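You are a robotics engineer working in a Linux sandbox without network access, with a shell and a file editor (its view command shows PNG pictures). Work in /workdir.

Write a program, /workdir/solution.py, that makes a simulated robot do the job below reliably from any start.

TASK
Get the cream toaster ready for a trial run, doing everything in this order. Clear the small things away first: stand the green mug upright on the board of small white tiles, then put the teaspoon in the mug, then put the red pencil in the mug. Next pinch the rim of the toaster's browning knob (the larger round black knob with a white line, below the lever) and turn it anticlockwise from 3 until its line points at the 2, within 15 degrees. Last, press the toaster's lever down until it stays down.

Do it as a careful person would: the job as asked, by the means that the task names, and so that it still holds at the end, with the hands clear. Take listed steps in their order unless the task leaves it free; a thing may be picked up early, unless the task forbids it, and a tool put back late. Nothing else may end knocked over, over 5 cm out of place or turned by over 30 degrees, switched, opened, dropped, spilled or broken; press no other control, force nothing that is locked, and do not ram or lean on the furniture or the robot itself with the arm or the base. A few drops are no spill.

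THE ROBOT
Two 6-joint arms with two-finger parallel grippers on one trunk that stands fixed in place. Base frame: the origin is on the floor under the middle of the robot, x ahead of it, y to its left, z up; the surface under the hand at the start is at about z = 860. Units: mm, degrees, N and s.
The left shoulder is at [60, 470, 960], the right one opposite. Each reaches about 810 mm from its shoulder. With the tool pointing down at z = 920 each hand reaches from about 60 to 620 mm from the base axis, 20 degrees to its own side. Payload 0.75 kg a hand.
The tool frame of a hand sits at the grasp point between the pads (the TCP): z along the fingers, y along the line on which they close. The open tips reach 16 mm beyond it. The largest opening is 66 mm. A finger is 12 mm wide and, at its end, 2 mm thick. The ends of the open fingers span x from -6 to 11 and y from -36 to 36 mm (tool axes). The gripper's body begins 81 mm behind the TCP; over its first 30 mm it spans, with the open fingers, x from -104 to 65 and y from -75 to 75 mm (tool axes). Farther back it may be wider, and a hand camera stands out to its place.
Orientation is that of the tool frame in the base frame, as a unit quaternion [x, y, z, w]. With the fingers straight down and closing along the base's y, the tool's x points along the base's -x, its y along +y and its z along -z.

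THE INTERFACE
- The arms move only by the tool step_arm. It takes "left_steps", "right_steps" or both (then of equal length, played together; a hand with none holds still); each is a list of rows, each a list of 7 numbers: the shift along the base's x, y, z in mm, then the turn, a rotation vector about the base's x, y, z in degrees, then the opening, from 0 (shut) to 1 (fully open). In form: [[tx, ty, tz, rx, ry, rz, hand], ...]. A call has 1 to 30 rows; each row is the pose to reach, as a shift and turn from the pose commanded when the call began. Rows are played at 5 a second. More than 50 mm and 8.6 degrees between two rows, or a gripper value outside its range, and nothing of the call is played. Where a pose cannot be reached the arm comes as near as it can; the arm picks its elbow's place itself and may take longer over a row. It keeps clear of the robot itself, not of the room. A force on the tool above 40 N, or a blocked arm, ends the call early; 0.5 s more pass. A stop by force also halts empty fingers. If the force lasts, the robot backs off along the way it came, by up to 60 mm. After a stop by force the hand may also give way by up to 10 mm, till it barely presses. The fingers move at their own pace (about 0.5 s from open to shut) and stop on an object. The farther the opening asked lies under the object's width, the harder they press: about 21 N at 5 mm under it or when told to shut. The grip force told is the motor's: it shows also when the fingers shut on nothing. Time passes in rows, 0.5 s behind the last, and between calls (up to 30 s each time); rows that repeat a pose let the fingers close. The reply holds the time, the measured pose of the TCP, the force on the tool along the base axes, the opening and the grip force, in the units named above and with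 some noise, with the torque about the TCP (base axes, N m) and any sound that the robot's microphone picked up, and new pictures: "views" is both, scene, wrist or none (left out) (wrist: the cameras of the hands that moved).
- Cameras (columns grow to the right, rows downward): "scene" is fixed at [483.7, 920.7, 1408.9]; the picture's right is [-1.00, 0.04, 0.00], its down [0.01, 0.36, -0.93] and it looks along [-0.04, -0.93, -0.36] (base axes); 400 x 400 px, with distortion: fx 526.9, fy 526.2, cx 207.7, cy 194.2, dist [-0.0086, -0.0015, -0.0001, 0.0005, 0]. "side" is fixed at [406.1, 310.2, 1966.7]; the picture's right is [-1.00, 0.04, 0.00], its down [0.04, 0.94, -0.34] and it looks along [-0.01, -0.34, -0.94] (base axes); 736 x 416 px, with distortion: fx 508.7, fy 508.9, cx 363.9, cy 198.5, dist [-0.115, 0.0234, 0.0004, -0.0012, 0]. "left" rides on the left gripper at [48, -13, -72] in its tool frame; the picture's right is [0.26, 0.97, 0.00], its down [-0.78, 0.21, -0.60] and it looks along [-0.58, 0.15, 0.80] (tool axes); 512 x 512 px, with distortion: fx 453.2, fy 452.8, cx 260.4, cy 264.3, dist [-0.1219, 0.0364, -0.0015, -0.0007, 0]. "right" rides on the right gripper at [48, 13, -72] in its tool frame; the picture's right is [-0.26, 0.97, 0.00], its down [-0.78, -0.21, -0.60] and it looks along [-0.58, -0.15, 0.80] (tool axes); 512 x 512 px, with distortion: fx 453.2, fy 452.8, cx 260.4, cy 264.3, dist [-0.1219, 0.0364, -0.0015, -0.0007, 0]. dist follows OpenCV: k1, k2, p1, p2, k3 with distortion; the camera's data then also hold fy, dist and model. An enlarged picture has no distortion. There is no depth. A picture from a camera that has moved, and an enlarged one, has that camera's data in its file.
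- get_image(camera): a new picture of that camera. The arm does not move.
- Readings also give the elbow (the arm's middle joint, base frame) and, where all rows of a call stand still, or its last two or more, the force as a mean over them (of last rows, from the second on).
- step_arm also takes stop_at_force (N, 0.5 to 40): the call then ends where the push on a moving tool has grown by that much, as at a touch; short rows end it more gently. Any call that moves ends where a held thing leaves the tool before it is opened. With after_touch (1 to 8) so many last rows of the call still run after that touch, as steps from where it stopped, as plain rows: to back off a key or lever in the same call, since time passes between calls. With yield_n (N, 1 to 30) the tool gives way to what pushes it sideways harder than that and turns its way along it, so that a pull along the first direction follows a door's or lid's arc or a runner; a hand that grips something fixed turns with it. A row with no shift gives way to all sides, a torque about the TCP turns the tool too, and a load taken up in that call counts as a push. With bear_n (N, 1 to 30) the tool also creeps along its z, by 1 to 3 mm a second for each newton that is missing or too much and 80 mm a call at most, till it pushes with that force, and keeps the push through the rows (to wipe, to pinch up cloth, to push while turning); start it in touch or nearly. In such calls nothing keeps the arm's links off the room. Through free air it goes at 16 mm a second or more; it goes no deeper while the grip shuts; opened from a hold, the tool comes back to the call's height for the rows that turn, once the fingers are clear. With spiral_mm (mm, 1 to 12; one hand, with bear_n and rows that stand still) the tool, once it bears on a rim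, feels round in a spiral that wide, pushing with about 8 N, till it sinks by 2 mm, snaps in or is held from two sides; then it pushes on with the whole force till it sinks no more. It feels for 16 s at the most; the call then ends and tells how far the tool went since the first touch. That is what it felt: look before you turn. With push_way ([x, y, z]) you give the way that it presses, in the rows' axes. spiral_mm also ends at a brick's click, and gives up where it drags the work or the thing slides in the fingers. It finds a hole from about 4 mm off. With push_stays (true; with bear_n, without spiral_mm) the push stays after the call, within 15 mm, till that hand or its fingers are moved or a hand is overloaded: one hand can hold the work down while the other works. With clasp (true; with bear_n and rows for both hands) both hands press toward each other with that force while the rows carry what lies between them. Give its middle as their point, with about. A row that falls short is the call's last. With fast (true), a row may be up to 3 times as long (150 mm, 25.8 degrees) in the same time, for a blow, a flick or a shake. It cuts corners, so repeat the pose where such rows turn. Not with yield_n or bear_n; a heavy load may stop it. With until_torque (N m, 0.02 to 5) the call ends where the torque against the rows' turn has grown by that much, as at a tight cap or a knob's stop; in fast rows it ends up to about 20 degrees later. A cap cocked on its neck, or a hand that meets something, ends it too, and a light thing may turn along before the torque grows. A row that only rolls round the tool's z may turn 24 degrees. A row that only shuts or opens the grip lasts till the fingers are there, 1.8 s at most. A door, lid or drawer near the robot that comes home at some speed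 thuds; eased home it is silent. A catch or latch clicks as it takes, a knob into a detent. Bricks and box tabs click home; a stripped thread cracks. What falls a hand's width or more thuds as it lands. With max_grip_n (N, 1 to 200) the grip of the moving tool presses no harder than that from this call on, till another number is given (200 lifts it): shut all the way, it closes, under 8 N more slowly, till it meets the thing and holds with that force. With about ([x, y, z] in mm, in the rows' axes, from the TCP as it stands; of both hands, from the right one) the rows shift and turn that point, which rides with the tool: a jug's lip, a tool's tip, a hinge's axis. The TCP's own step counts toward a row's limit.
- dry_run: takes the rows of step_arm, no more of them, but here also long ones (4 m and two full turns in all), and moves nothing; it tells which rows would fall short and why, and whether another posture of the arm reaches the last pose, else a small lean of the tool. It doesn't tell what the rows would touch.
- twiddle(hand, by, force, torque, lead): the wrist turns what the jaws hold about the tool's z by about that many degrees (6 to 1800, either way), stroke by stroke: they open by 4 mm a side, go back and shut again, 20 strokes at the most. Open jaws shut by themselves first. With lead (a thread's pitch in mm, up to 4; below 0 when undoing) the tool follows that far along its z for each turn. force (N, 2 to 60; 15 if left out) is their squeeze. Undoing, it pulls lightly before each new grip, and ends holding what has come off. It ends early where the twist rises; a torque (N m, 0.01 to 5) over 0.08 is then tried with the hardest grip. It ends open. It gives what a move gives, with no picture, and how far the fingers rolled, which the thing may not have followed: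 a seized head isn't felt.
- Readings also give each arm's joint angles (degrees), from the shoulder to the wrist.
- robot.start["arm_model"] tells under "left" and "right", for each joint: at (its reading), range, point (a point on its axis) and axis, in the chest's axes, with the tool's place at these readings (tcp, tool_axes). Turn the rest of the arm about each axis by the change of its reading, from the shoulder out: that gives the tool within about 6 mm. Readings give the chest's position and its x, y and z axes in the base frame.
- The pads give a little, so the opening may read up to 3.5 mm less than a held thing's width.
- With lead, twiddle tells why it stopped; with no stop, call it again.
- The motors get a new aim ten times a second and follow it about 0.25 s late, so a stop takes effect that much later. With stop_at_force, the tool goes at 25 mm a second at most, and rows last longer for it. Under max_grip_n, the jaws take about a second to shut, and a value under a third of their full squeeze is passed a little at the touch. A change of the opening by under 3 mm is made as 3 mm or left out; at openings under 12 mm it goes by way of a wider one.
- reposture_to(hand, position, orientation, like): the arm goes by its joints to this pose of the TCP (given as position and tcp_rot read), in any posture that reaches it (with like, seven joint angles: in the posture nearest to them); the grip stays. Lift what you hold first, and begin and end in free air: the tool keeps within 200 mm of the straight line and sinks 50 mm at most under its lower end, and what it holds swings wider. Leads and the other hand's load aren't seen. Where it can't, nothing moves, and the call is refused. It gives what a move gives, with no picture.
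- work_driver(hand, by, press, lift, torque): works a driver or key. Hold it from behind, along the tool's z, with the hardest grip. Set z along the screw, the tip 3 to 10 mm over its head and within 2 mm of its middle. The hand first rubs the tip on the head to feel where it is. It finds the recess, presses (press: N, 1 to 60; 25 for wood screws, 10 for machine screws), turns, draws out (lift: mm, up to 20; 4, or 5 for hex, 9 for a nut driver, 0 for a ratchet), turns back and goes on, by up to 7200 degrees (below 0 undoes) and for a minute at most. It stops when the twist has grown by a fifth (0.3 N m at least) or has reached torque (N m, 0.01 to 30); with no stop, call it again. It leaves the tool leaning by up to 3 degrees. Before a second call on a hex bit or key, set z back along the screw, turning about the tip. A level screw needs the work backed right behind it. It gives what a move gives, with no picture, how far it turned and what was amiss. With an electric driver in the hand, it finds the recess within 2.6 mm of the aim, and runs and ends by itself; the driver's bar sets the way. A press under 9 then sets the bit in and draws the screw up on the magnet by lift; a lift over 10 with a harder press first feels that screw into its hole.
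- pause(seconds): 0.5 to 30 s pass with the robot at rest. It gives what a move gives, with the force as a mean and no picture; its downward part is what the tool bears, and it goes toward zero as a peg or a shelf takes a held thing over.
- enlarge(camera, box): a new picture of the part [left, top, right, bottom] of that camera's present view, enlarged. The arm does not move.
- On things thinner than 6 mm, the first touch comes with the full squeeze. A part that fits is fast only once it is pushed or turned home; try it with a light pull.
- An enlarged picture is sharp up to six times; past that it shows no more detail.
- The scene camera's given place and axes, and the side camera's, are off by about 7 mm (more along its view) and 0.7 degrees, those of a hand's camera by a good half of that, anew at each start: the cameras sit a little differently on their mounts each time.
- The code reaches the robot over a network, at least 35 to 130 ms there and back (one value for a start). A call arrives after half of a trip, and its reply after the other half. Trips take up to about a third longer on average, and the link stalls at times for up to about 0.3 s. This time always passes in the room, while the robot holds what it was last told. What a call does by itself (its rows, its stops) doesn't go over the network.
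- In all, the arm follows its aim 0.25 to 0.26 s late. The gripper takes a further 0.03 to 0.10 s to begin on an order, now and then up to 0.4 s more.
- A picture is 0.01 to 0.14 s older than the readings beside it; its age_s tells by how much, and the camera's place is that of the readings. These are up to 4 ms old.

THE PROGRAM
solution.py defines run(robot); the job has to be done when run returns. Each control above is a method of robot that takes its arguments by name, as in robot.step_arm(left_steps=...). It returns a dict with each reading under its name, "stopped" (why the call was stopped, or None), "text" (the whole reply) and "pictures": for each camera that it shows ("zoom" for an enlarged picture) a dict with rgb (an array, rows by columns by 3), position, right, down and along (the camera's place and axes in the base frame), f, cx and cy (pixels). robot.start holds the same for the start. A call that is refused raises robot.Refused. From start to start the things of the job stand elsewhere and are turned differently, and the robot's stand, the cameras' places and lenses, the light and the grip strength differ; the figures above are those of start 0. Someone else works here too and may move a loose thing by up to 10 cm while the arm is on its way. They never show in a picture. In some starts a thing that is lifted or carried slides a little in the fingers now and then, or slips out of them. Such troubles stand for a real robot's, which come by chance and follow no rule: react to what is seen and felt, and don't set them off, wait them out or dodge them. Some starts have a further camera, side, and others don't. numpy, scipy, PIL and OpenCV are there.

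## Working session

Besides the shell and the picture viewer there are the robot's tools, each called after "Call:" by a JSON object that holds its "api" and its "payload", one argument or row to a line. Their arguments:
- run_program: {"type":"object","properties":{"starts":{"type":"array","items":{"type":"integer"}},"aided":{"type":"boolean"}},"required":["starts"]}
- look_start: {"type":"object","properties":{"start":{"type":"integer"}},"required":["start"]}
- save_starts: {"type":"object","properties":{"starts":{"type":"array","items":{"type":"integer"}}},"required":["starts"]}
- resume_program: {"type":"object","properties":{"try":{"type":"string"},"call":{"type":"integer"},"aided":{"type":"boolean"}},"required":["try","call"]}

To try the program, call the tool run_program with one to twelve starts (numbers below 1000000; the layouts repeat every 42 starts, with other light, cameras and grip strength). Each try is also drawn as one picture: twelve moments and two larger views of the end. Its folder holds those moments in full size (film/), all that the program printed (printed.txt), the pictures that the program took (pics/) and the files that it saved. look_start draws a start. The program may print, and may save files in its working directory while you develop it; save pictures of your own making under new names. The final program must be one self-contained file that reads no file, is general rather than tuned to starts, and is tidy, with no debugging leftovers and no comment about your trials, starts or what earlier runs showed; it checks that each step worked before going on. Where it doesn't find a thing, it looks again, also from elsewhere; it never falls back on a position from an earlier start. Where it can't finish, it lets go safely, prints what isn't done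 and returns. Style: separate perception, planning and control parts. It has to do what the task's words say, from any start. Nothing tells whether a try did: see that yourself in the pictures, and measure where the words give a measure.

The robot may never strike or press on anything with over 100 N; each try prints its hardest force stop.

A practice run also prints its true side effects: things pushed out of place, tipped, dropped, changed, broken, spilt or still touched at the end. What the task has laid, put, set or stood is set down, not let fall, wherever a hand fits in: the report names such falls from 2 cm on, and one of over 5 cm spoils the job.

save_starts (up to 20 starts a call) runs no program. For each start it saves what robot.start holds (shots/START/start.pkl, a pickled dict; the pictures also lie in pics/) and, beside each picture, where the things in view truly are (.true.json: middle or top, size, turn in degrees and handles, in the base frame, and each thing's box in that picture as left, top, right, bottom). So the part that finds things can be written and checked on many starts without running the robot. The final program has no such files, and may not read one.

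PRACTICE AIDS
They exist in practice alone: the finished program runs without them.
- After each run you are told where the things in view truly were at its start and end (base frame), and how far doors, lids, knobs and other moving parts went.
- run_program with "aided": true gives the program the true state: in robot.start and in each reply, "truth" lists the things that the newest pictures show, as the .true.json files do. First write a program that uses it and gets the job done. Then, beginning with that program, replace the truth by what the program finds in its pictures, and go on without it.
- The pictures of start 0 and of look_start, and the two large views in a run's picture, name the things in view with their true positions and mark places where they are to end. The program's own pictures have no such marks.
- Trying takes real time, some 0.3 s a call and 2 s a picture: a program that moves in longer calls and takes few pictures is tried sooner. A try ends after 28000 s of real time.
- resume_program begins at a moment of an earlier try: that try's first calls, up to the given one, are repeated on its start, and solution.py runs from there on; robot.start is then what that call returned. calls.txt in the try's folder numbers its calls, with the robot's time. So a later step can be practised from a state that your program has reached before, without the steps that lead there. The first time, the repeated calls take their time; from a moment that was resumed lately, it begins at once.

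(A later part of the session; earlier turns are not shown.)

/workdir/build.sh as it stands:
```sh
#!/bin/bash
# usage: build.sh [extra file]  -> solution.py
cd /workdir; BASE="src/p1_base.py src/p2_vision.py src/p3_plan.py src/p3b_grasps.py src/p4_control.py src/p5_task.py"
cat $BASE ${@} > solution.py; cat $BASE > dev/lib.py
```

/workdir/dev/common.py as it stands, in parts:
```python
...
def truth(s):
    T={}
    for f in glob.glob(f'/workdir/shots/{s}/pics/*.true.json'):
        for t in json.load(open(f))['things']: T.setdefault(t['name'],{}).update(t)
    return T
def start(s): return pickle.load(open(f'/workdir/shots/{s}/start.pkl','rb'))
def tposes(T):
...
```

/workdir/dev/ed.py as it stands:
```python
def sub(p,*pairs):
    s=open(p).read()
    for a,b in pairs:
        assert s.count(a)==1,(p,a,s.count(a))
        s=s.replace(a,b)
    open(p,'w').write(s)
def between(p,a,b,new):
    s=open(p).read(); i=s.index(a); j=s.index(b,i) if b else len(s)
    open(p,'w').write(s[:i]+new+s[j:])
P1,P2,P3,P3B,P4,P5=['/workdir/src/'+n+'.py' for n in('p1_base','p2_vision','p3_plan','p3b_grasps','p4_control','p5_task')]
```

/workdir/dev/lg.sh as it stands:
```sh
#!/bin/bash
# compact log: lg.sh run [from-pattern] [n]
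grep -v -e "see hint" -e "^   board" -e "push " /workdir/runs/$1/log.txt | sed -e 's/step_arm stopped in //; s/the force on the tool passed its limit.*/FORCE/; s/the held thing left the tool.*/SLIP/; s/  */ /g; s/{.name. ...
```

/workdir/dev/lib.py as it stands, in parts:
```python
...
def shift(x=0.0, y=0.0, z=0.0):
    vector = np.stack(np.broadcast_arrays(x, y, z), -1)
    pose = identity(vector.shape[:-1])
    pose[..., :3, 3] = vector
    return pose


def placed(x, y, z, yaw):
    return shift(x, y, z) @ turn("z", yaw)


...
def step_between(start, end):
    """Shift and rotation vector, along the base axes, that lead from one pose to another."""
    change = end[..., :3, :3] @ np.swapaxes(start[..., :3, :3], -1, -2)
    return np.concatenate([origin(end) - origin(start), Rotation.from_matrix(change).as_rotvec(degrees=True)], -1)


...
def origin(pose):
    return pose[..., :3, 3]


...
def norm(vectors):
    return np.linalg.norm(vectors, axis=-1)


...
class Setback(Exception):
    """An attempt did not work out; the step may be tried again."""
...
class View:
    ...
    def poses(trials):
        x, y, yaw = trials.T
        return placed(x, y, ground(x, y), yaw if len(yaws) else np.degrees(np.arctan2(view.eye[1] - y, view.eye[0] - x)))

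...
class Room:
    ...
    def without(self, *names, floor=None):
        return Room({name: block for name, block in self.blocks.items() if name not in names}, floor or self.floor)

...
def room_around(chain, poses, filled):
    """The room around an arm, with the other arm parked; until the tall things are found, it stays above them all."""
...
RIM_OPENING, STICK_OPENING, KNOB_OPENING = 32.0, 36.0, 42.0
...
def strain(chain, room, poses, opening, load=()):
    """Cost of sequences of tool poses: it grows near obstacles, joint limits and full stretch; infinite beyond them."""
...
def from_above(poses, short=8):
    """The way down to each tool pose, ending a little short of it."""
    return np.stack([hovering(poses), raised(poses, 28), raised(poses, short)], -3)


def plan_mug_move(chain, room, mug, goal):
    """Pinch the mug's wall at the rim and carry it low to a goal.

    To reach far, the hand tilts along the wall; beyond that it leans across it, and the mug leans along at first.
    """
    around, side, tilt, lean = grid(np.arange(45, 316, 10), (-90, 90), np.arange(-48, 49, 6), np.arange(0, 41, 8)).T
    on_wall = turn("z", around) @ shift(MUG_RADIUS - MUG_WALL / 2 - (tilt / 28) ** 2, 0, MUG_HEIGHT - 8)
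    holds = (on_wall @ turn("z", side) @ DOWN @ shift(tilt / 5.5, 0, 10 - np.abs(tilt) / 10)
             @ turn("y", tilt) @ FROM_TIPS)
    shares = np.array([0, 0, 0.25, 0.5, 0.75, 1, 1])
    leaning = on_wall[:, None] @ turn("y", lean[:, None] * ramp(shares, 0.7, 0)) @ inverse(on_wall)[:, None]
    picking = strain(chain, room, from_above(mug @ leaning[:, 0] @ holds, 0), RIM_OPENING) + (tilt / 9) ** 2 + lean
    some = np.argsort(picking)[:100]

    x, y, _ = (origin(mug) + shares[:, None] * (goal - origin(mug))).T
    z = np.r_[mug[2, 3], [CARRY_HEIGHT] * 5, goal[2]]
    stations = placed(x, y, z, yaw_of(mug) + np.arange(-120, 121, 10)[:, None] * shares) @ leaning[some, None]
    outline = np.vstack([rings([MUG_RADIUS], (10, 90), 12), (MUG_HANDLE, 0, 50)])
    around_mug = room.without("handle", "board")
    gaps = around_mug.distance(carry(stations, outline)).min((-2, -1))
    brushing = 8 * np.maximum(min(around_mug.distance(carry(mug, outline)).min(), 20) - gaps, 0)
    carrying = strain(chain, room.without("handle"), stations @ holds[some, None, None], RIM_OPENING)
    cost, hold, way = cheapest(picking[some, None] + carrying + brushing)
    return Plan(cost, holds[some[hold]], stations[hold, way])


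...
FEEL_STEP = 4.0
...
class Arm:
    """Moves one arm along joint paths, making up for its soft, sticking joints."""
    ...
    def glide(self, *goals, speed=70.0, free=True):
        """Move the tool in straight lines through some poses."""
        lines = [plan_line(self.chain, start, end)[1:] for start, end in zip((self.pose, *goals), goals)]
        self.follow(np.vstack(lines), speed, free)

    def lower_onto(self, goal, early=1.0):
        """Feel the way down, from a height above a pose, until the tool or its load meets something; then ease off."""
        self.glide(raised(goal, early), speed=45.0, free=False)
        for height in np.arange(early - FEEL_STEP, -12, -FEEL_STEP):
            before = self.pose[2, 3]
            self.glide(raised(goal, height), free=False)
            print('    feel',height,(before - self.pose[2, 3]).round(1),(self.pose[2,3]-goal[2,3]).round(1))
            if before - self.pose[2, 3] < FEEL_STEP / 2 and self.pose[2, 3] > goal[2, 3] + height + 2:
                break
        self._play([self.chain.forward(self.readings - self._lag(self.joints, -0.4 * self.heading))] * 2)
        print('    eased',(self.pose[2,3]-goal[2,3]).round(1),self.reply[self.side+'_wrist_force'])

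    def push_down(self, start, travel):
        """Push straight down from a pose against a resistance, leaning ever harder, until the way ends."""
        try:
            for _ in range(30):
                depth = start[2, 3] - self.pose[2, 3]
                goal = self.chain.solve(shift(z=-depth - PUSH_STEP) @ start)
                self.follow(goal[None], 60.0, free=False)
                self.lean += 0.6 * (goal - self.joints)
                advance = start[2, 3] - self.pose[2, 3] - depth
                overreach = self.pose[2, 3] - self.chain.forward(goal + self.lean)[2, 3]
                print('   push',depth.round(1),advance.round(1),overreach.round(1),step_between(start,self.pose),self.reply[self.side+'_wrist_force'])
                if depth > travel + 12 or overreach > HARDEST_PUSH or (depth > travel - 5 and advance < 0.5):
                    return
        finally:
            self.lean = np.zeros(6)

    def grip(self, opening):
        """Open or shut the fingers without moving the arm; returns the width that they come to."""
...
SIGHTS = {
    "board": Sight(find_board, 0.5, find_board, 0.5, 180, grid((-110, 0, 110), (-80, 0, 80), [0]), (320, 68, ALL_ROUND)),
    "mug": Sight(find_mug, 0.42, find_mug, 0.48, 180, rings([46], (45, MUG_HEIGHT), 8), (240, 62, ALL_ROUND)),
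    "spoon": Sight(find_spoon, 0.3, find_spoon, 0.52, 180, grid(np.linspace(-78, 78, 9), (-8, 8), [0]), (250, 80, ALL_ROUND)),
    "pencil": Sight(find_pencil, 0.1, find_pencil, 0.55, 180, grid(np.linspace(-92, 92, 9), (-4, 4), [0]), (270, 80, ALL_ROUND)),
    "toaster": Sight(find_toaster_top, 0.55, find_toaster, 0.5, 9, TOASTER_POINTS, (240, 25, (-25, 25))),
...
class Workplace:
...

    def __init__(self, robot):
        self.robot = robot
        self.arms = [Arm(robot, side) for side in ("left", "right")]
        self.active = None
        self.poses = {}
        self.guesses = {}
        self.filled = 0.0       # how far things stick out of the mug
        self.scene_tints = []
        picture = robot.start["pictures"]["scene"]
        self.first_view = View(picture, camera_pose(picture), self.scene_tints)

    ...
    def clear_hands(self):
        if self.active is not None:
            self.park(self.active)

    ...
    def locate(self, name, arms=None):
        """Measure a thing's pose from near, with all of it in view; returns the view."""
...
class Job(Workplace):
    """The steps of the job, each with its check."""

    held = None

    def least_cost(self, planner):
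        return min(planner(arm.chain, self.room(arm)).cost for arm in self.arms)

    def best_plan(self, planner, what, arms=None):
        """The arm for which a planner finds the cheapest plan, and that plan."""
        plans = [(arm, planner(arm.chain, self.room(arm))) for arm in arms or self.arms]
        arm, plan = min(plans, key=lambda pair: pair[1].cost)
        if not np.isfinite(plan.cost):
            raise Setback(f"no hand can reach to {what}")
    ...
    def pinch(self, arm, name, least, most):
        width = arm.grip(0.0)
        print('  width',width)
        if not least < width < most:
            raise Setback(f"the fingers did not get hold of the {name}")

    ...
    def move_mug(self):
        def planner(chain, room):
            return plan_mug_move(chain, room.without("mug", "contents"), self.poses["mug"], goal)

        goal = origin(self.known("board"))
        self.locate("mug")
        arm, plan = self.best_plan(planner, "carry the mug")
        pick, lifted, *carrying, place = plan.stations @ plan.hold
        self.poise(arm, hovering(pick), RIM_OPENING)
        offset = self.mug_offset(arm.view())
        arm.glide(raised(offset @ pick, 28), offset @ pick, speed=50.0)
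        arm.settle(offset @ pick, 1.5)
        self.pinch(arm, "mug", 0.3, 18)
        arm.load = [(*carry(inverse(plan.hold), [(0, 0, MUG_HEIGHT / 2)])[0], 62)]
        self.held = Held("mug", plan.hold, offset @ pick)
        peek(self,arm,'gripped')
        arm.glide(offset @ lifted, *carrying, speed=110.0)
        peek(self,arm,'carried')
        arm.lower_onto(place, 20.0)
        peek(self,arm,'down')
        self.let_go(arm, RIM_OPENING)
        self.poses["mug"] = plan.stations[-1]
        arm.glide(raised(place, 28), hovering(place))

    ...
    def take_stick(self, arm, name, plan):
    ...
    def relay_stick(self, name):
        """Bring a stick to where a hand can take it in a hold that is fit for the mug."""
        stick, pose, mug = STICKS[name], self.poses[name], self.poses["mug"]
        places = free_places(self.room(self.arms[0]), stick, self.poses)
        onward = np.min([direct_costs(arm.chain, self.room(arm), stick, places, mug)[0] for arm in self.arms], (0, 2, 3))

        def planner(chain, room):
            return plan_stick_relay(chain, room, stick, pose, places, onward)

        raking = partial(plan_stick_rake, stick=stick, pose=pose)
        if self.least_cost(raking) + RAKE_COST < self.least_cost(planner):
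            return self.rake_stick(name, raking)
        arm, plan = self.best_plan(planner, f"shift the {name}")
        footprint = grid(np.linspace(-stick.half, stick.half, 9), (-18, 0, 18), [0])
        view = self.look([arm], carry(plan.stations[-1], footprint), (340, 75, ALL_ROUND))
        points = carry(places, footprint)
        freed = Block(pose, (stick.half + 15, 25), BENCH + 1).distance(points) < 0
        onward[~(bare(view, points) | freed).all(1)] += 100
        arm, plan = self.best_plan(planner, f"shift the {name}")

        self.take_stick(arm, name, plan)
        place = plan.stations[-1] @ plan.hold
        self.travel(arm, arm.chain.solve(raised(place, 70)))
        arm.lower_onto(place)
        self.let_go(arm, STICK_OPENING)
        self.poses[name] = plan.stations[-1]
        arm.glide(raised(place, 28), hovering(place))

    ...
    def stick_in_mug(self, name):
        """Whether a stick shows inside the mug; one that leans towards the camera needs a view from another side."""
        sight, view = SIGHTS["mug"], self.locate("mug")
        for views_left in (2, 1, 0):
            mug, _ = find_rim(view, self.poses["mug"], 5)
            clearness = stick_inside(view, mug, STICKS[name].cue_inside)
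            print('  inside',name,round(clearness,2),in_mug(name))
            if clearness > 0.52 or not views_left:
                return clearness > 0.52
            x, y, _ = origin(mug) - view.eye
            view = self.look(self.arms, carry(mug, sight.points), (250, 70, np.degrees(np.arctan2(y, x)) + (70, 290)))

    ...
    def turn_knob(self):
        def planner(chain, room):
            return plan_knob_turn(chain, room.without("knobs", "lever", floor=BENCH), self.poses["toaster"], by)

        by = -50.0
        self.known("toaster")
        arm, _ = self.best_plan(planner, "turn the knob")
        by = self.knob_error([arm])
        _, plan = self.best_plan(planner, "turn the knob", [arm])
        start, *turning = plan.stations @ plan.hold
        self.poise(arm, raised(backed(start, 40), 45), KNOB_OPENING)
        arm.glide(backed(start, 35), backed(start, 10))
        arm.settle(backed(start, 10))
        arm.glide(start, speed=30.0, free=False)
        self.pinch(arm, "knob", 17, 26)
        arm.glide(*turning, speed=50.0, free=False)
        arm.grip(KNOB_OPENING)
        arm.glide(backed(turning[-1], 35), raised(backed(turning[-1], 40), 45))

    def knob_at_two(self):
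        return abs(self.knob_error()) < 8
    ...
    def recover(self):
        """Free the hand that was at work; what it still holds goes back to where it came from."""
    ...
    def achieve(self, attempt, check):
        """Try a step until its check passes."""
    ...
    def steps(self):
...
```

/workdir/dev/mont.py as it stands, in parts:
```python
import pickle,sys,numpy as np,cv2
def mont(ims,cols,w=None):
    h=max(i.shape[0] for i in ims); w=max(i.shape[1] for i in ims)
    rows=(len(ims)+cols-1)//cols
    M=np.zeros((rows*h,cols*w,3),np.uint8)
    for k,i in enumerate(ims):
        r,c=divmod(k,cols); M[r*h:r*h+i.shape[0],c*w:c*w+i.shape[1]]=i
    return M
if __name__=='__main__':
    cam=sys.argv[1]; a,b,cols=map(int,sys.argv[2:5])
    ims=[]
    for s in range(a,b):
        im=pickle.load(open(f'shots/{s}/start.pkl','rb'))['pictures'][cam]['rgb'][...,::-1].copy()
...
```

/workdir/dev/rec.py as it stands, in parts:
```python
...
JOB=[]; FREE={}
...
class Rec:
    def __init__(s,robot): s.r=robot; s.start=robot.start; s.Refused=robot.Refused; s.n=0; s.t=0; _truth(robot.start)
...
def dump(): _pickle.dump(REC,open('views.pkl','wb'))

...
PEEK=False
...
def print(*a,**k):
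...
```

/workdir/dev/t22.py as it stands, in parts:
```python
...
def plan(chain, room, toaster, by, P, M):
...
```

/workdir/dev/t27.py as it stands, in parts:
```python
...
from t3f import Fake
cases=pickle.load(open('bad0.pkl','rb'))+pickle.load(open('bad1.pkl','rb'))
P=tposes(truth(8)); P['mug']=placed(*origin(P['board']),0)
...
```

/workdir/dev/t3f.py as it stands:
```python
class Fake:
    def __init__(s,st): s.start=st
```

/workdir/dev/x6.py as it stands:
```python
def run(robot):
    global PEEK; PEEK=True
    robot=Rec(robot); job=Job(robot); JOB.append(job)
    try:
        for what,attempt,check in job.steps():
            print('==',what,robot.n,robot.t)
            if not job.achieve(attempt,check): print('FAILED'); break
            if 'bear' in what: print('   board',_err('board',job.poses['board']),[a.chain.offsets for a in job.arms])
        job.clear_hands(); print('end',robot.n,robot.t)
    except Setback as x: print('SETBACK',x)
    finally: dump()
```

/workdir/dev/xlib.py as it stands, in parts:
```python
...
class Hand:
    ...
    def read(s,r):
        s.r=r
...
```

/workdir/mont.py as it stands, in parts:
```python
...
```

View /workdir/runs/021_start8/film.png

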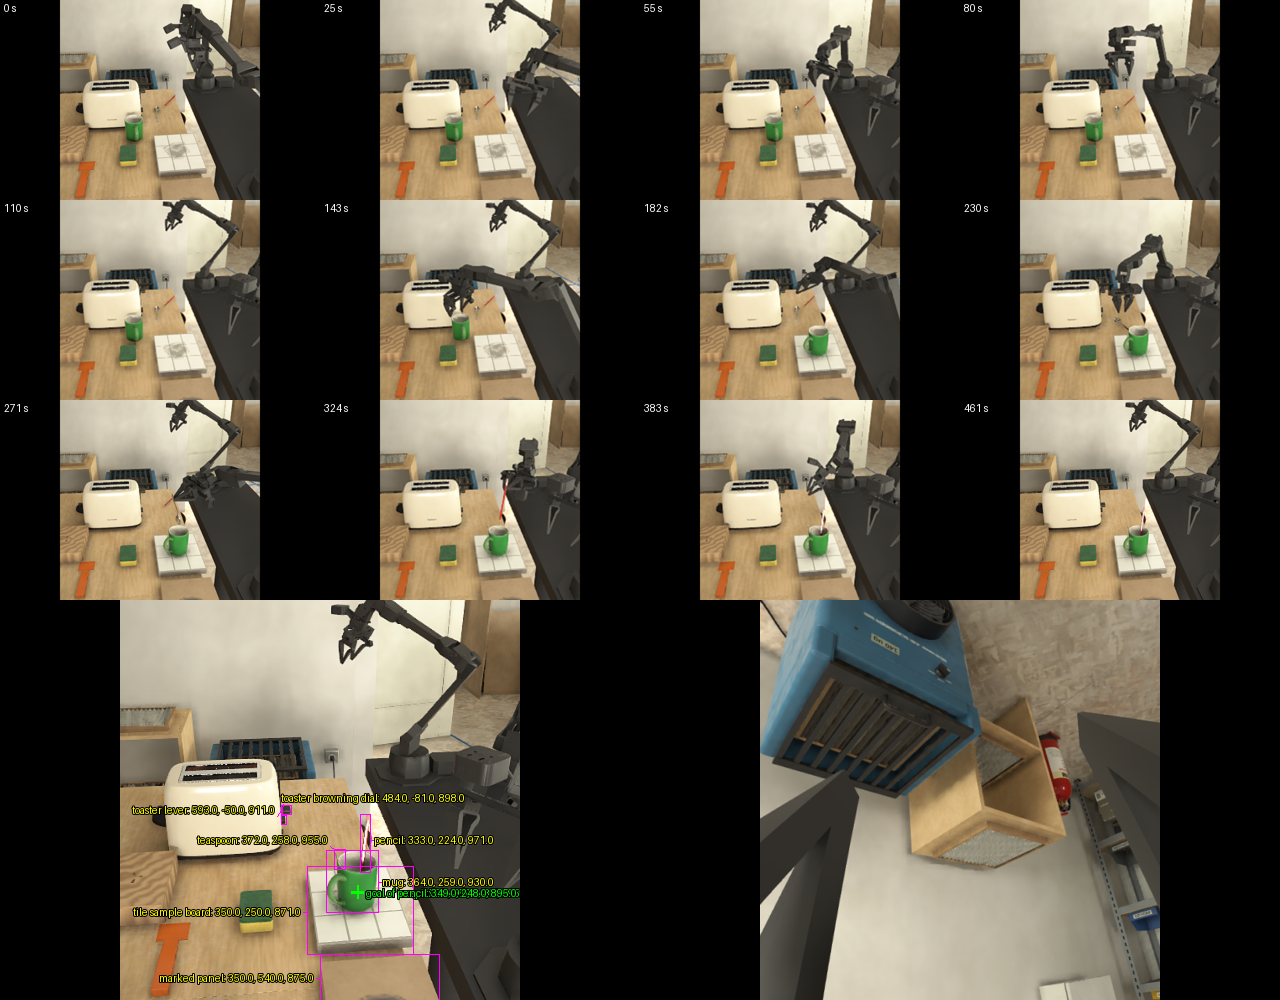

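```bash
cd /workdir; dev/lg.sh 021_start8 "turning the knob" 24; grep -h -A1 "misfits" runs/021*/log.txt | grep -v '^--' | cut -c1-200; grep -h "^   board" runs/0{16,17,19,21}*/log.txt | sed 's/array//g; s/  */ /g' | cut -c1-150; grep -h "see toaster" runs/0{16,17,19,21}*/log.txt | awk '{print $6}' | tr -d 'el' | sort -n | tr '\n' ' '
```

```text
== turning the knob to 2 157 346.5
 plan turn the knob right 28 tilt 65 lean 0 [ 58. 30. 101. -97. 44. 144.]
 see toaster v39r 0.84 d282 el40 [-5.6 1.5 0. 1.3]
 knob 100.0
 plan turn the knob right 28 tilt 65 lean 0 [ 58. 30. 102. -98. 43. 145.]
 width 0.0
Setback: the fingers did not get hold of the knob.
 see toaster v40r 0.79 d271 el35 [-6.1 3.2 0. 0.9]
 knob 100.0
 plan turn the knob right 28 tilt 65 lean 0 [ 58. 30. 102. -97. 44. 144.]
 see toaster v41r 0.82 d270 el39 [-4.8 3.2 0. 1.6]
 knob 102.0
 plan turn the knob right 29 tilt 65 lean 0 [ 58. 30. 102. -99. 43. 146.]
 width 21.8
 ~~ call 189 ['heard: click']
 see toaster v42r 0.85 d279 el37 [-6. 4. 0. 1.4]
 knob 48.0
== pressing the lever down 195 415.0
 plan press the lever right 23 tilt 45 lean 0 [ 58. 28. 62. -40. 67. -115.]
 plan press the lever right 23 tilt 45 lean 0 [ 58. 28. 62. -40. 67. -115.]
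 see toaster v43r 0.86 d287 el39 [-5.5 5. 0. 1.5]
 lever 76.26651336957393
end 223 461.0
  misfits [0.7 1.7 1.4 0.8 0.8 1.  5.1 1.6 1.8 1.7 1.1]
   see hint toaster v0s 0.87 d1231 el25 [5.1 3.4 0.  0.3]
  misfits [0.6 0.8 0.6 0.8 0.5 0.6 0.7 0.8 0.6 0.4]
   see hint toaster v0s 0.69 d1284 el22 [-45.2   0.7   0.    0. ]
  misfits [0.7 0.7 0.9 0.5 0.4 0.9 0.9 0.8 0.4 0.8]
   see hint toaster v0s 0.81 d1283 el23 [ -6.6 -17.4   0.   -1.6]
  misfits [1.5 1.  1.8 1.9 1.4 0.3 1.8 1.1 0.8 0.5]
   see hint toaster v0s 0.95 d1395 el30 [-6.2  5.8  0.   0. ]
 board [0.3 0.1 0. 0. ] [([-0.1, 0.2, -0.2, -0.2, 0.6, -3.7]), ([ 0.9, 0.2, 0.1, -2.4, -0.8, -1.1])]
 board [ 4.9 -1. 0. -0.3] [([ 0.2, 0.1, 0. , 0.1, -1.7, 1.2]), ([-0.5, -0. , -0.2, 1.1, -0.5, 5.3])]
 board [-3.6 3.1 0. -0.5] [([ 0.3, 0.3, -0.2, -1.6, 1.3, -0.1]), ([-0.6, -0. , -0.3, 2.6, 0.3, 0.7])]
 board [-1.7 3.9 0. 0.6] [([-1.4, -0.1, 0.5, 1.5, 0.7, 0.3]), ([ 2.3, 0.1, -0.2, -3.9, -2.7, -1.4])]
 board [ 5.1 -1.1 0. -0.1] [([ 0.2, -0.2, 0.3, -0.1, -2. , -3.1]), ([-0.7, 0. , -0.1, 1.4, -0.3, -0.7])]
 board [ 3.9 -4.8 0. -0.9] [([-0.5, 0.1, -0.2, 2.9, -1.2, 0.4]), ([-1. , -0.1, -0. , 1.2, 1.8, 1.7])]
 board [ 6.1 -5.1 0. -0.6] [([-0.8, -0.2, 0.2, 3.8, -2.4, 1.5]), ([-1.2, -0.1, -0. , 1.7, 1.1, 1.1])]
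 board [0.1 2.9 0. 0.2] [([-0.2, -0.2, 0.5, -0.4, -0.1, -4.8]), ([ 0.3, 0.2, -0.6, 0.6, -0.6, 5.6])]
 board [-3.9 3. 0. -0.4] [([ 0.4, 0.3, -0.1, -1.7, 1.3, 0.1]), ([-0.6, -0.2, 0.1, 2.6, 0.1, 0.7])]
 board [ 3. -0.8 0. -0.2] [([-1.2, 0.3, -0.5, 3. , -0.2, 1.5]), ([ 1.3, 0.4, -0.7, -3.6, -1.1, 0.6])]
 board [ 2.1 -1.2 0. -0.4] [([-0.6, -0. , 0. , 1.9, -0.7, 0.4]), ([-1.8, -0.2, -0. , 3.8, 1.9, 0.9])]
 board [ 3. -6.3 0. -1.1] [([ 1.5, 0. , -0.1, -1.1, -1.7, -1.7]), ([-0.3, -0.1, 0.2, -1.4, 1.9, -0.4])]
 board [ 0.3 -2.6 0. -0.5] [([-1. , -0.3, 0.5, 3.3, -0.7, -1.2]), ([-0.5, -0.2, -0.2, 1.6, 0.1, 3.4])]
 board [-2.7 3. 0. 1.1] [([-0.9, 0.1, -0.1, 0.9, 1.6, -0.4]), ([ 1.2, 0.1, -0.1, -1.4, -1.5, 0.7])]
 board [4. 5.5 0. 0.4] [([-1.4, -0.1, 0.1, 1.5, 0.3, -3.2]), ([-3.2, -1.3, 1.1, 10.2, -2.2, -1.9])]
 board [-5.5 -0.3 0. 0.7] [([-1.4, -0. , 0.1, 3.2, 1.9, -2.5]), ([ 0.8, 0.3, -0.2, -1.6, 1. , -0.7])]
 board [-0.8 -4.6 0. -1.4] [([ 1.4, 0.3, -0.3, -1.7, -1.3, -0.8]), ([-1.2, -0. , -0.1, 0.9, 2.8, -0.3])]
 board [-5.6 2.6 0. 0.8] [([-0.3, 0.1, 0. , -0.9, 2.3, -2. ]), ([-0.1, 0.2, 0.3, 2.3, -0.6, -2.9])]
 board [3.2 6.8 0. 0.3] [([-1.6, -0.1, 0.1, 1.5, 0.3, -3.4]), ([-3. , -0.6, 0.3, 10.2, -2.2, -1.9])]
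 board [-5. 0.2 0. 0.9] [([-1.5, 0. , 0.1, 3.3, 1.9, -2.5]), ([ 0.8, 0.3, -0.2, -1.7, 1. , -0.8])]
 board [-0.2 -4.4 0. -1.3] [([ 1.4, 0.2, -0.2, -1.7, -1.4, -0.9]), ([-1.3, 0.1, -0.2, 0.9, 2.8, -0.3])]
 board [-5.6 2.3 0. 0.7] [([-0.3, 0. , 0.1, -0.8, 2.2, -2. ]), ([-0.2, 0.3, 0.2, 2.3, -0.6, -2.7])]
32 33 34 34 34 35 35 35 35 35 35 36 36 36 36 36 37 37 37 37 37 37 37 37 37 37 37 37 37 37 37 37 37 38 38 38 38 38 38 38 38 38 38 38 38 38 38 38 38 38 38 38 38 38 39 39 39 39 39 39 39 39 39 39 39 39 40 40 40 40 40 40 40 41 41 41 41 42 42 42 45 45 46 47 47 48 48 49 49 51 52 52 52 52 53 53 54 54 55 57 57 
```

```bash
cd /workdir/dev; cat > t28.py <<'E'
from common import *
from t3f import Fake
import lib,inspect
cases=pickle.load(open('bad0.pkl','rb'))+pickle.load(open('bad1.pkl','rb'))
src=inspect.getsource(plan_mug_move)
for tag,subs in(('now',[]),('around',[('np.arange(45, 316, 10)','np.arange(25, 336, 10)')]),('lean',[('np.arange(0, 41, 8)','np.arange(0, 57, 8)')]),('tilt',[('np.arange(-48, 49, 6)','np.arange(-60, 61, 6)')])):
    t=src
    for a,b in subs: assert a in t; t=t.replace(a,b)
    g=dict(vars(lib)); exec(t,g); out=[]
    for s,k,P in cases:
        if k!='mug': continue
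        C=[Arm(Fake(start(s)),k).chain for k in('left','right')]
        out.append('%.0f:'%min(norm(origin(P['mug'])[:2]-origin(c.shoulder)[:2]) for c in C)+'/'.join('%.0f'%g['plan_mug_move'](c,room_around(c,P,0).without('mug'),P['mug'],origin(P['board'])).cost for c in C))
    print(tag,out,flush=True)
print(sorted(int(min(norm(origin(tposes(truth(s))['mug'])[:2]-(60,y)) for y in(470,-470))) for s in range(40)))
E
timeout 500 python t28.py
```

```text
now ['763:inf/inf', '771:174/inf', '759:157/inf', '702:inf/387', '788:inf/inf', '783:inf/inf', '729:226/inf', '769:160/inf', '722:inf/153']
around ['763:inf/inf', '771:174/inf', '759:157/inf', '702:inf/387', '788:inf/inf', '783:inf/inf', '729:213/inf', '769:160/inf', '722:inf/153']
lean ['763:134/244', '771:113/inf', '759:156/inf', '702:inf/211', '788:inf/189', '783:inf/inf', '729:235/inf', '769:108/inf', '722:inf/128']
tilt ['763:190/203', '771:154/inf', '759:157/inf', '702:inf/236', '788:inf/307', '783:inf/inf', '729:92/inf', '769:151/inf', '722:inf/153']
[591, 610, 611, 611, 623, 623, 624, 634, 634, 634, 636, 648, 652, 655, 655, 656, 658, 661, 661, 664, 667, 669, 672, 678, 681, 683, 683, 683, 685, 687, 688, 688, 690, 696, 701, 710, 718, 720, 724, 733]
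```

```bash
cd /workdir/dev; cat > e4.py <<'E'
from ed import *
sub(P3B,('np.arange(-48, 49, 6), np.arange(0, 41, 8)).T','np.arange(-60, 61, 6), np.arange(0, 57, 8)).T'),
('''    picking = strain(chain, room, from_above(mug @ leaning[:, 0] @ holds, 0), RIM_OPENING) + (tilt / 9) ** 2 + lean
''','''    awkward = (tilt / 9) ** 2 + 4 * np.maximum(np.abs(tilt) - 48, 0) + lean + 5 * np.maximum(lean - 36, 0)
    picking = strain(chain, room, from_above(mug @ leaning[:, 0] @ holds, 0), RIM_OPENING) + awkward
'''))
sub(P5,('''    held = None

''','''    def __init__(self, robot):
        super().__init__(robot)
        self.held = None
        self.brought = set()        # the sticks that have set out for the mug
        self.knob_reach = 0.0       # how much farther the fingers go after closing short of the knob

'''),
('''        self.take_stick(arm, name, plan)
        above, halfway''','''        self.take_stick(arm, name, plan)
        self.brought.add(name)
        above, halfway'''),
('''        sight, view = SIGHTS["mug"], self.locate("mug")
''','''        if name not in self.brought:
            return False
        sight, view = SIGHTS["mug"], self.locate("mug")
'''),
('''        start, *turning = plan.stations @ plan.hold
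''','''        start, *turning = plan.stations @ shift(self.knob_reach) @ plan.hold
'''),
('''        self.pinch(arm, "knob", 17, 26)
''','''        print('  at knob',step_between(start,arm.pose),arm.reply[arm.side+'_wrist_force'])
        if arm.grip(0.0) < 17:
            self.knob_reach += 2.5
            raise Setback("the fingers closed short of the knob")
'''))
E
python e4.py; python - <<'E'
import sys; sys.path.insert(0,'/workdir/dev')
import pickle,numpy as np
R=pickle.load(open('/workdir/runs/019_start8/views.pkl','rb'))
L={r['side']:(r['offsets'].tolist(),r['mount'].tolist()) for r in R if 'side' in r}
open('/workdir/dev/x9.py','w').write('CAL='+repr(L)+'''
def run(robot):
    global PEEK; PEEK=True
    st=dict(robot.pause(seconds=0.5)); st['pictures']={}
    for c in('scene','left','right'): st['pictures'].update(robot.get_image(camera=c)['pictures'])
    robot=Rec(robot); robot.start=st; job=Job(robot); JOB.append(job)
    for a in job.arms: a.chain.offsets,a.chain.mount=map(np.array,CAL[a.side])
    job.poses.update(board=placed(345,252,882,-90),toaster=placed(476,-77,860,0),mug=placed(346,252,882,40))
    try:
        job.active=job.arms[1]; job.recover(); job.clear_hands(); job.locate('toaster'); job.locate('mug')
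        for what,attempt,check in job.steps()[2:]:
            print('==',what,robot.n,robot.t)
            if not job.achieve(attempt,check): print('FAILED'); break
        job.clear_hands(); print('end',robot.n,robot.t)
    finally: dump()
''')
E
cd ..; ./build.sh dev/rec.py dev/x6.py dev/x9.py; sed -n 72,77p runs/019_start8/calls.txt
```

```text
72 173.4 s get_image
73 179.6 s step_arm
74 181.0 s step_arm
75 182.0 s step_arm
76 183.0 s step_arm
77 184.0 s step_arm
```

Call:
{"api": "resume_program", "payload": {
  "try": "019_start8",
  "call": 75,
  "aided": true
}}

```text
start 8: the program ran to its end; ended at 613 s after 220 calls; force stops 0; side effects: none; picture: runs/022_start8/film.png
truly, at the start (base frame, mm): mug middle [520.0, 120.0, 907.0], turned 99.0 degrees; tile sample board middle [350.0, 250.0, 871.0], turned -90.0 degrees; teaspoon middle [406.0, -88.0, 867.0], turned -96.0 degrees; pencil middle [318.0, -232.0, 864.0], turned 57.0 degrees; toaster browning dial middle [481.0, -80.0, 898.0], turned to 100.0 degrees (shut 0.0, open 250.0); toaster lever middle [591.0, -50.0, 986.0], slid to -0.0 (shut 0.0, open 76.0); toaster cancel button middle [485.0, -20.0, 898.0], slid to -0.0 (shut 0.0, open 2.0); grout sponge middle [550.0, 250.0, 876.0]; toaster middle [622.0, -50.0, 955.0], turned -90.0 degrees
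truly, at the end (base frame, mm): mug middle [361.0, 260.0, 930.0], turned 33.0 degrees; tile sample board middle [350.0, 250.0, 871.0], turned -90.0 degrees; teaspoon middle [359.0, 269.0, 955.0], turned -120.0 degrees; pencil middle [353.0, 232.0, 961.0], turned -62.0 degrees; toaster browning dial middle [483.0, -80.0, 898.0], turned to 50.3 degrees (shut 0.0, open 250.0); toaster lever middle [592.0, -50.0, 911.0], slid to 75.4 (shut 0.0, open 76.0); marked panel middle [350.0, 540.0, 875.0], turned -90.0 degrees; MDF panel middle [350.0, 830.0, 875.0], turned -90.0 degrees
truly, parts that move: toaster browning dial turns from 0 (shut) to 250 (open) degrees: 100 at the start, 50.3 to 100 on the way, 50.3 at the end; toaster lever slides from 0 (shut) to 76 (open) mm: -0 at the start, -0 to 76 on the way, 75.4 at the end; toaster cancel button slides from 0 (shut) to 2 (open) mm: -0 at the start, -0 to -0 on the way, -0 at the end; vacuum lifter plunger slides from 0 (shut) to 20 (open) mm: -0 at the start, -0 to -0 on the way, -0 at the end; vacuum release button slides from 0 (shut) to 4 (open) mm: -0 at the start, -0 to -0 on the way, -0 at the end
end 216 612.5
```

```bash
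cd /workdir; dev/lg.sh 022_start8 "teaspoon" 70
```

```text
== putting the teaspoon in the mug 10 210.9
 see spoon v3l 0.81 d256 el62 [-2.3 5.3 0. 3.5]
 plan draw the spoon out right 70 tilt 25 lean 0 [ 53. 34. 78. -26. 59. -104.]
 MOVED spoon [461.0, -51.0, 867.0] [445.0, -52.0, 867.0] calls 16 17 tilt 18 hands [258.5, 602.5, 1187.6] [358.1, -79.5, 935.3]
 see spoon v4r 0.89 d265 el66 [-4.4 5.6 0. -0.1]
 plan draw the spoon out right 35 tilt 25 lean 0 [ 56. 41. 67. -26. 70. -90.]
 MOVED spoon [445.0, -52.0, 867.0] [370.0, -18.0, 867.0] calls 22 23 tilt 18 hands [257.6, 602.9, 1188.1] [350.4, -33.0, 938.1]
 see spoon v5r 0.91 d245 el80 [-3.2 5.4 0. -0.2]
 plan put the spoon in the mug left 36 tilt 20 lean 0 [ 47. 39. 69. 20. 66. -76.]
 f(-3.0,2.5,-0.8) f(-7.0,0.1,-0.9)
 eased 0.0 [9.1, -10.7, -0.4]
 MOVED spoon [370.0, -18.0, 867.0] [380.0, -23.0, 867.0] calls 38 39 tilt 13 hands [392.1, 18.4, 890.9] [244.6, -606.4, 1186.5]
 width 0.0
Setback: the fingers did not get hold of the spoon.
 see spoon v7l 0.85 d240 el78 [-2.5 4.6 0. 3.5]
 see spoon v8l 0.85 d233 el80 [-2.5 4.1 0. 3.2]
 see spoon v9l 0.86 d253 el82 [-2.3 4.2 0. 3.4]
 plan put the spoon in the mug left 30 tilt 30 lean 0 [ 44. 34. 80. 32. 54. -76.]
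 f(-3.0,1.9,0.6)
 eased 0.8 [11.7, -11.2, -2.6]
 width 0.9
Setback: the fingers did not get hold of the spoon.
 MOVED spoon [381.0, -24.0, 871.0] [364.0, -16.0, 867.0] calls 57 58 tilt 18 hands [395.5, 21.5, 890.0] [243.7, -605.8, 1187.2]
 see spoon v11l 0.88 d258 el82 [-3.1 4.6 0. -0.8]
 plan put the spoon in the mug left 29 tilt 20 lean 0 [ 47. 37. 71. 20. 65. -75.]
 f(-3.0,2.5,-0.9) f(-7.0,0.1,-1.0)
 eased 4.1 [-7.7, 9.3, -4.5]
 width 0.0
Setback: the fingers did not get hold of the spoon.
 see spoon v13l 0.90 d245 el80 [-2.6 6.1 0. -0.7]
 see spoon v14l 0.90 d262 el81 [-2.7 6.1 0. -0.6]
 plan put the spoon in the mug left 29 tilt 20 lean 0 [ 47. 37. 72. 20. 65. -75.]
 f(-3.0,1.5,-1.0)
 eased -0.6 [-3.4, 4.8, -5.2]
 width 7.7
 peek lifted v16 w 7.7 F [-1. -1. -9.] inhand [-1.9 4.2 0.9] z [923.0, 947.0] tilt 17
 see confirm mug v17s 0.74 d1118 el38 [8.3 7.8 0. 1.9]
 peek above v18 w 7.7 F [ 6. -13. 2.] inhand [2.3 4.5 6.1] z [1007.0, 1149.0] tilt 87
 peek inside v19 w 7.7 F [ 0. -1. 6.] inhand [2.9 6. 5.2] z [893.0, 1034.0] tilt 87
 see mug v20l 0.69 d307 el70 [-5.2 3.3 0. -0.4]
 inside spoon 0.95 True
== putting the pencil in the mug 101 396.4
 see pencil v21r 0.96 d264 el83 [-0.2 6.3 0. 1.2]
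 plan shift the pencil right 44 tilt 0 lean 0 [ 45. 14. 109. 0. 57. -14.]
 plan shift the pencil right 44 tilt 0 lean 0 [ 45. 14. 109. 0. 57. -14.]
 f(-3.0,3.3,-1.9) f(-7.0,-0.0,-1.9)
 eased -1.9 [1.0, 2.6, -4.2]
 width 5.9
 peek lifted v24 w 5.9 F [-0. -1. -9.] inhand [ 5.8 -2.3 -2.3] z [932.0, 941.0] tilt 1
 f(-3.0,3.9,-1.5) f(-7.0,0.0,-1.5)
 eased -1.5 [9.6, 15.3, -1.0]
 see pencil v25r 0.95 d270 el81 [-3.1 7.8 0. 1.2]
 plan put the pencil in the mug left 28 tilt 20 lean 0 [ 62. 41. 64. 11. 57. -32.]
 f(-3.0,-0.8,-0.8)
 eased -0.7 [0.9, -1.4, -3.6]
 width 5.9
 peek lifted v27 w 5.9 F [-0. 0. -9.] inhand [-6.1 2.2 1.3] z [927.0, 936.0] tilt 2
 see confirm mug v28s 0.73 d1118 el38 [8.6 7.7 0. 2. ]
 peek above v29 w 5.4 F [ 4. -2. -5.] inhand [-0.9 -4.2 6.6] z [999.0, 1172.0] tilt 85
 MOVED spoon [369.0, 256.0, 954.0] [359.0, 269.0, 955.0] calls 148 149 tilt 79 hands [345.4, 255.3, 1034.8] [241.7, -608.2, 1187.6]
 peek inside v30 w 5.4 F [ 1. 1. 10.] inhand [-1.4 -4.3 6.8] z [889.0, 1061.0] tilt 85
 see mug v31l 0.55 d302 el68 [-3.5 3.3 0. 0.7]
 inside pencil 0.96 True
== turning the knob to 2 155 498.6
 plan turn the knob right 28 tilt 65 lean 0 [ 58. 30. 103. -98. 43. 145.]
 see toaster v32r 0.83 d283 el38 [-6.1 3.2 0. 1.3]
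 knob 102.0
 plan turn the knob right 29 tilt 65 lean 0 [ 58. 30. 102. -98. 43. 146.]
 at knob [ 0.5 -0.7 0.6 -0.1 -0.1 0.2] [-8.2, -11.8, 3.7]
 !! call 164 row 20 (right hand): SLIP
```

```bash
cd /workdir; dev/lg.sh 022_start8 "at knob" 30; grep -h "at knob" runs/022*/log.txt
```

```text
 at knob [ 0.5 -0.7 0.6 -0.1 -0.1 0.2] [-8.2, -11.8, 3.7]
 !! call 164 row 20 (right hand): SLIP
 SLIP None [461.8, -69.2, 917.7] [('mug', [361.0, 260.0, 930.0], 0), ('teaspoon', [359.0, 269.0, 955.0], 79), ('pencil', [353.0, 232.0, 961.0], 67)]
Setback: the right arm reports: stopped in row 20 (right hand): SLIP
 see toaster v33r 0.81 d294 el38 [-4.8 5.2 0. 1.9]
 knob 78.0
 plan turn the knob right 28 tilt 65 lean 0 [ 58. 30. 102. -98. 43. 144.]
 see toaster v34r 0.84 d282 el39 [-4.6 5. 0. 2.1]
 knob 78.0
 plan turn the knob right 27 tilt 64 lean 0 [ 58. 31. 99. -93. 45. 133.]
 at knob [-0.4 -0.6 -2.7 -0.3 0. -0.2] [-9.9, -11.9, 3.5]
 ~~ call 180 ['heard: click']
 see toaster v35r 0.82 d282 el38 [-5.2 3.4 0. 1.8]
 knob 52.0
== pressing the lever down 185 560.1
 plan press the lever right 23 tilt 45 lean 0 [ 58. 28. 63. -40. 67. -115.]
 plan press the lever right 23 tilt 45 lean 0 [ 58. 28. 63. -40. 67. -115.]
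 see toaster v36r 0.85 d290 el43 [-4.3 3.9 0. 2.1]
 lever 75.97525898534468
end 216 612.5
  at knob [ 0.5 -0.7  0.6 -0.1 -0.1  0.2] [-8.2, -11.8, 3.7]
  at knob [-0.4 -0.6 -2.7 -0.3  0.  -0.2] [-9.9, -11.9, 3.5]
```

```bash
cd /workdir/dev; cat > e5.py <<'E'
from ed import *
between(P4,'    def lower_onto(','    def push_down(','''    def feel_to(self, goal, way=(0, 0, -1), early=1.0, beyond=2.0):
        """Feel along a direction, from short of a pose, until the tool or its load meets something.

        The aim is left a little beyond the touch, or short of it; returns the shift from the pose to that aim.
        """
        def along(distance):
            return shift(*np.multiply(way, distance))

        def depth():
            return (origin(self.pose) - origin(goal)) @ way

        self.glide(along(-early) @ goal, speed=45.0, free=False)
        for aim in np.arange(FEEL_STEP - early, 12, FEEL_STEP):
            before = depth()
            self.glide(along(aim) @ goal, free=False)
            print('    feel',aim,(depth()-before).round(1),depth().round(1))
            if depth() - before < FEEL_STEP / 2 and depth() < aim - 2:
                break
        offset = along(depth() + beyond)
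        self.glide(offset @ goal, free=False)
        print('    eased',depth().round(1),self.reply[self.side+'_wrist_force'])
        return offset

''')
s=open(P5).read().replace('arm.lower_onto(place, 20.0)','arm.feel_to(place, early=20.0)').replace('lower_onto','feel_to'); open(P5,'w').write(s)
sub(P5,('''        self.knob_reach = 0.0       # how much farther the fingers go after closing short of the knob
''',''),
('''        start, *turning = plan.stations @ shift(self.knob_reach) @ plan.hold
''','''        turning = plan.stations @ plan.hold
        start = turning[0]
'''),
('''        arm.glide(start, speed=30.0, free=False)
        print('  at knob',step_between(start,arm.pose),arm.reply[arm.side+'_wrist_force'])
        if arm.grip(0.0) < 17:
            self.knob_reach += 2.5
            raise Setback("the fingers closed short of the knob")
        arm.glide(*turning, speed=50.0, free=False)
''','''        turning = arm.feel_to(start, self.poses["toaster"][:3, 0], early=0.0, beyond=-1.5) @ turning
        self.pinch(arm, "knob", 17, 26)
        arm.glide(*turning[1:], speed=50.0, free=False)
'''))
E
python e5.py; cd ..; ./build.sh dev/rec.py dev/x6.py
```

```text
(no output)
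```

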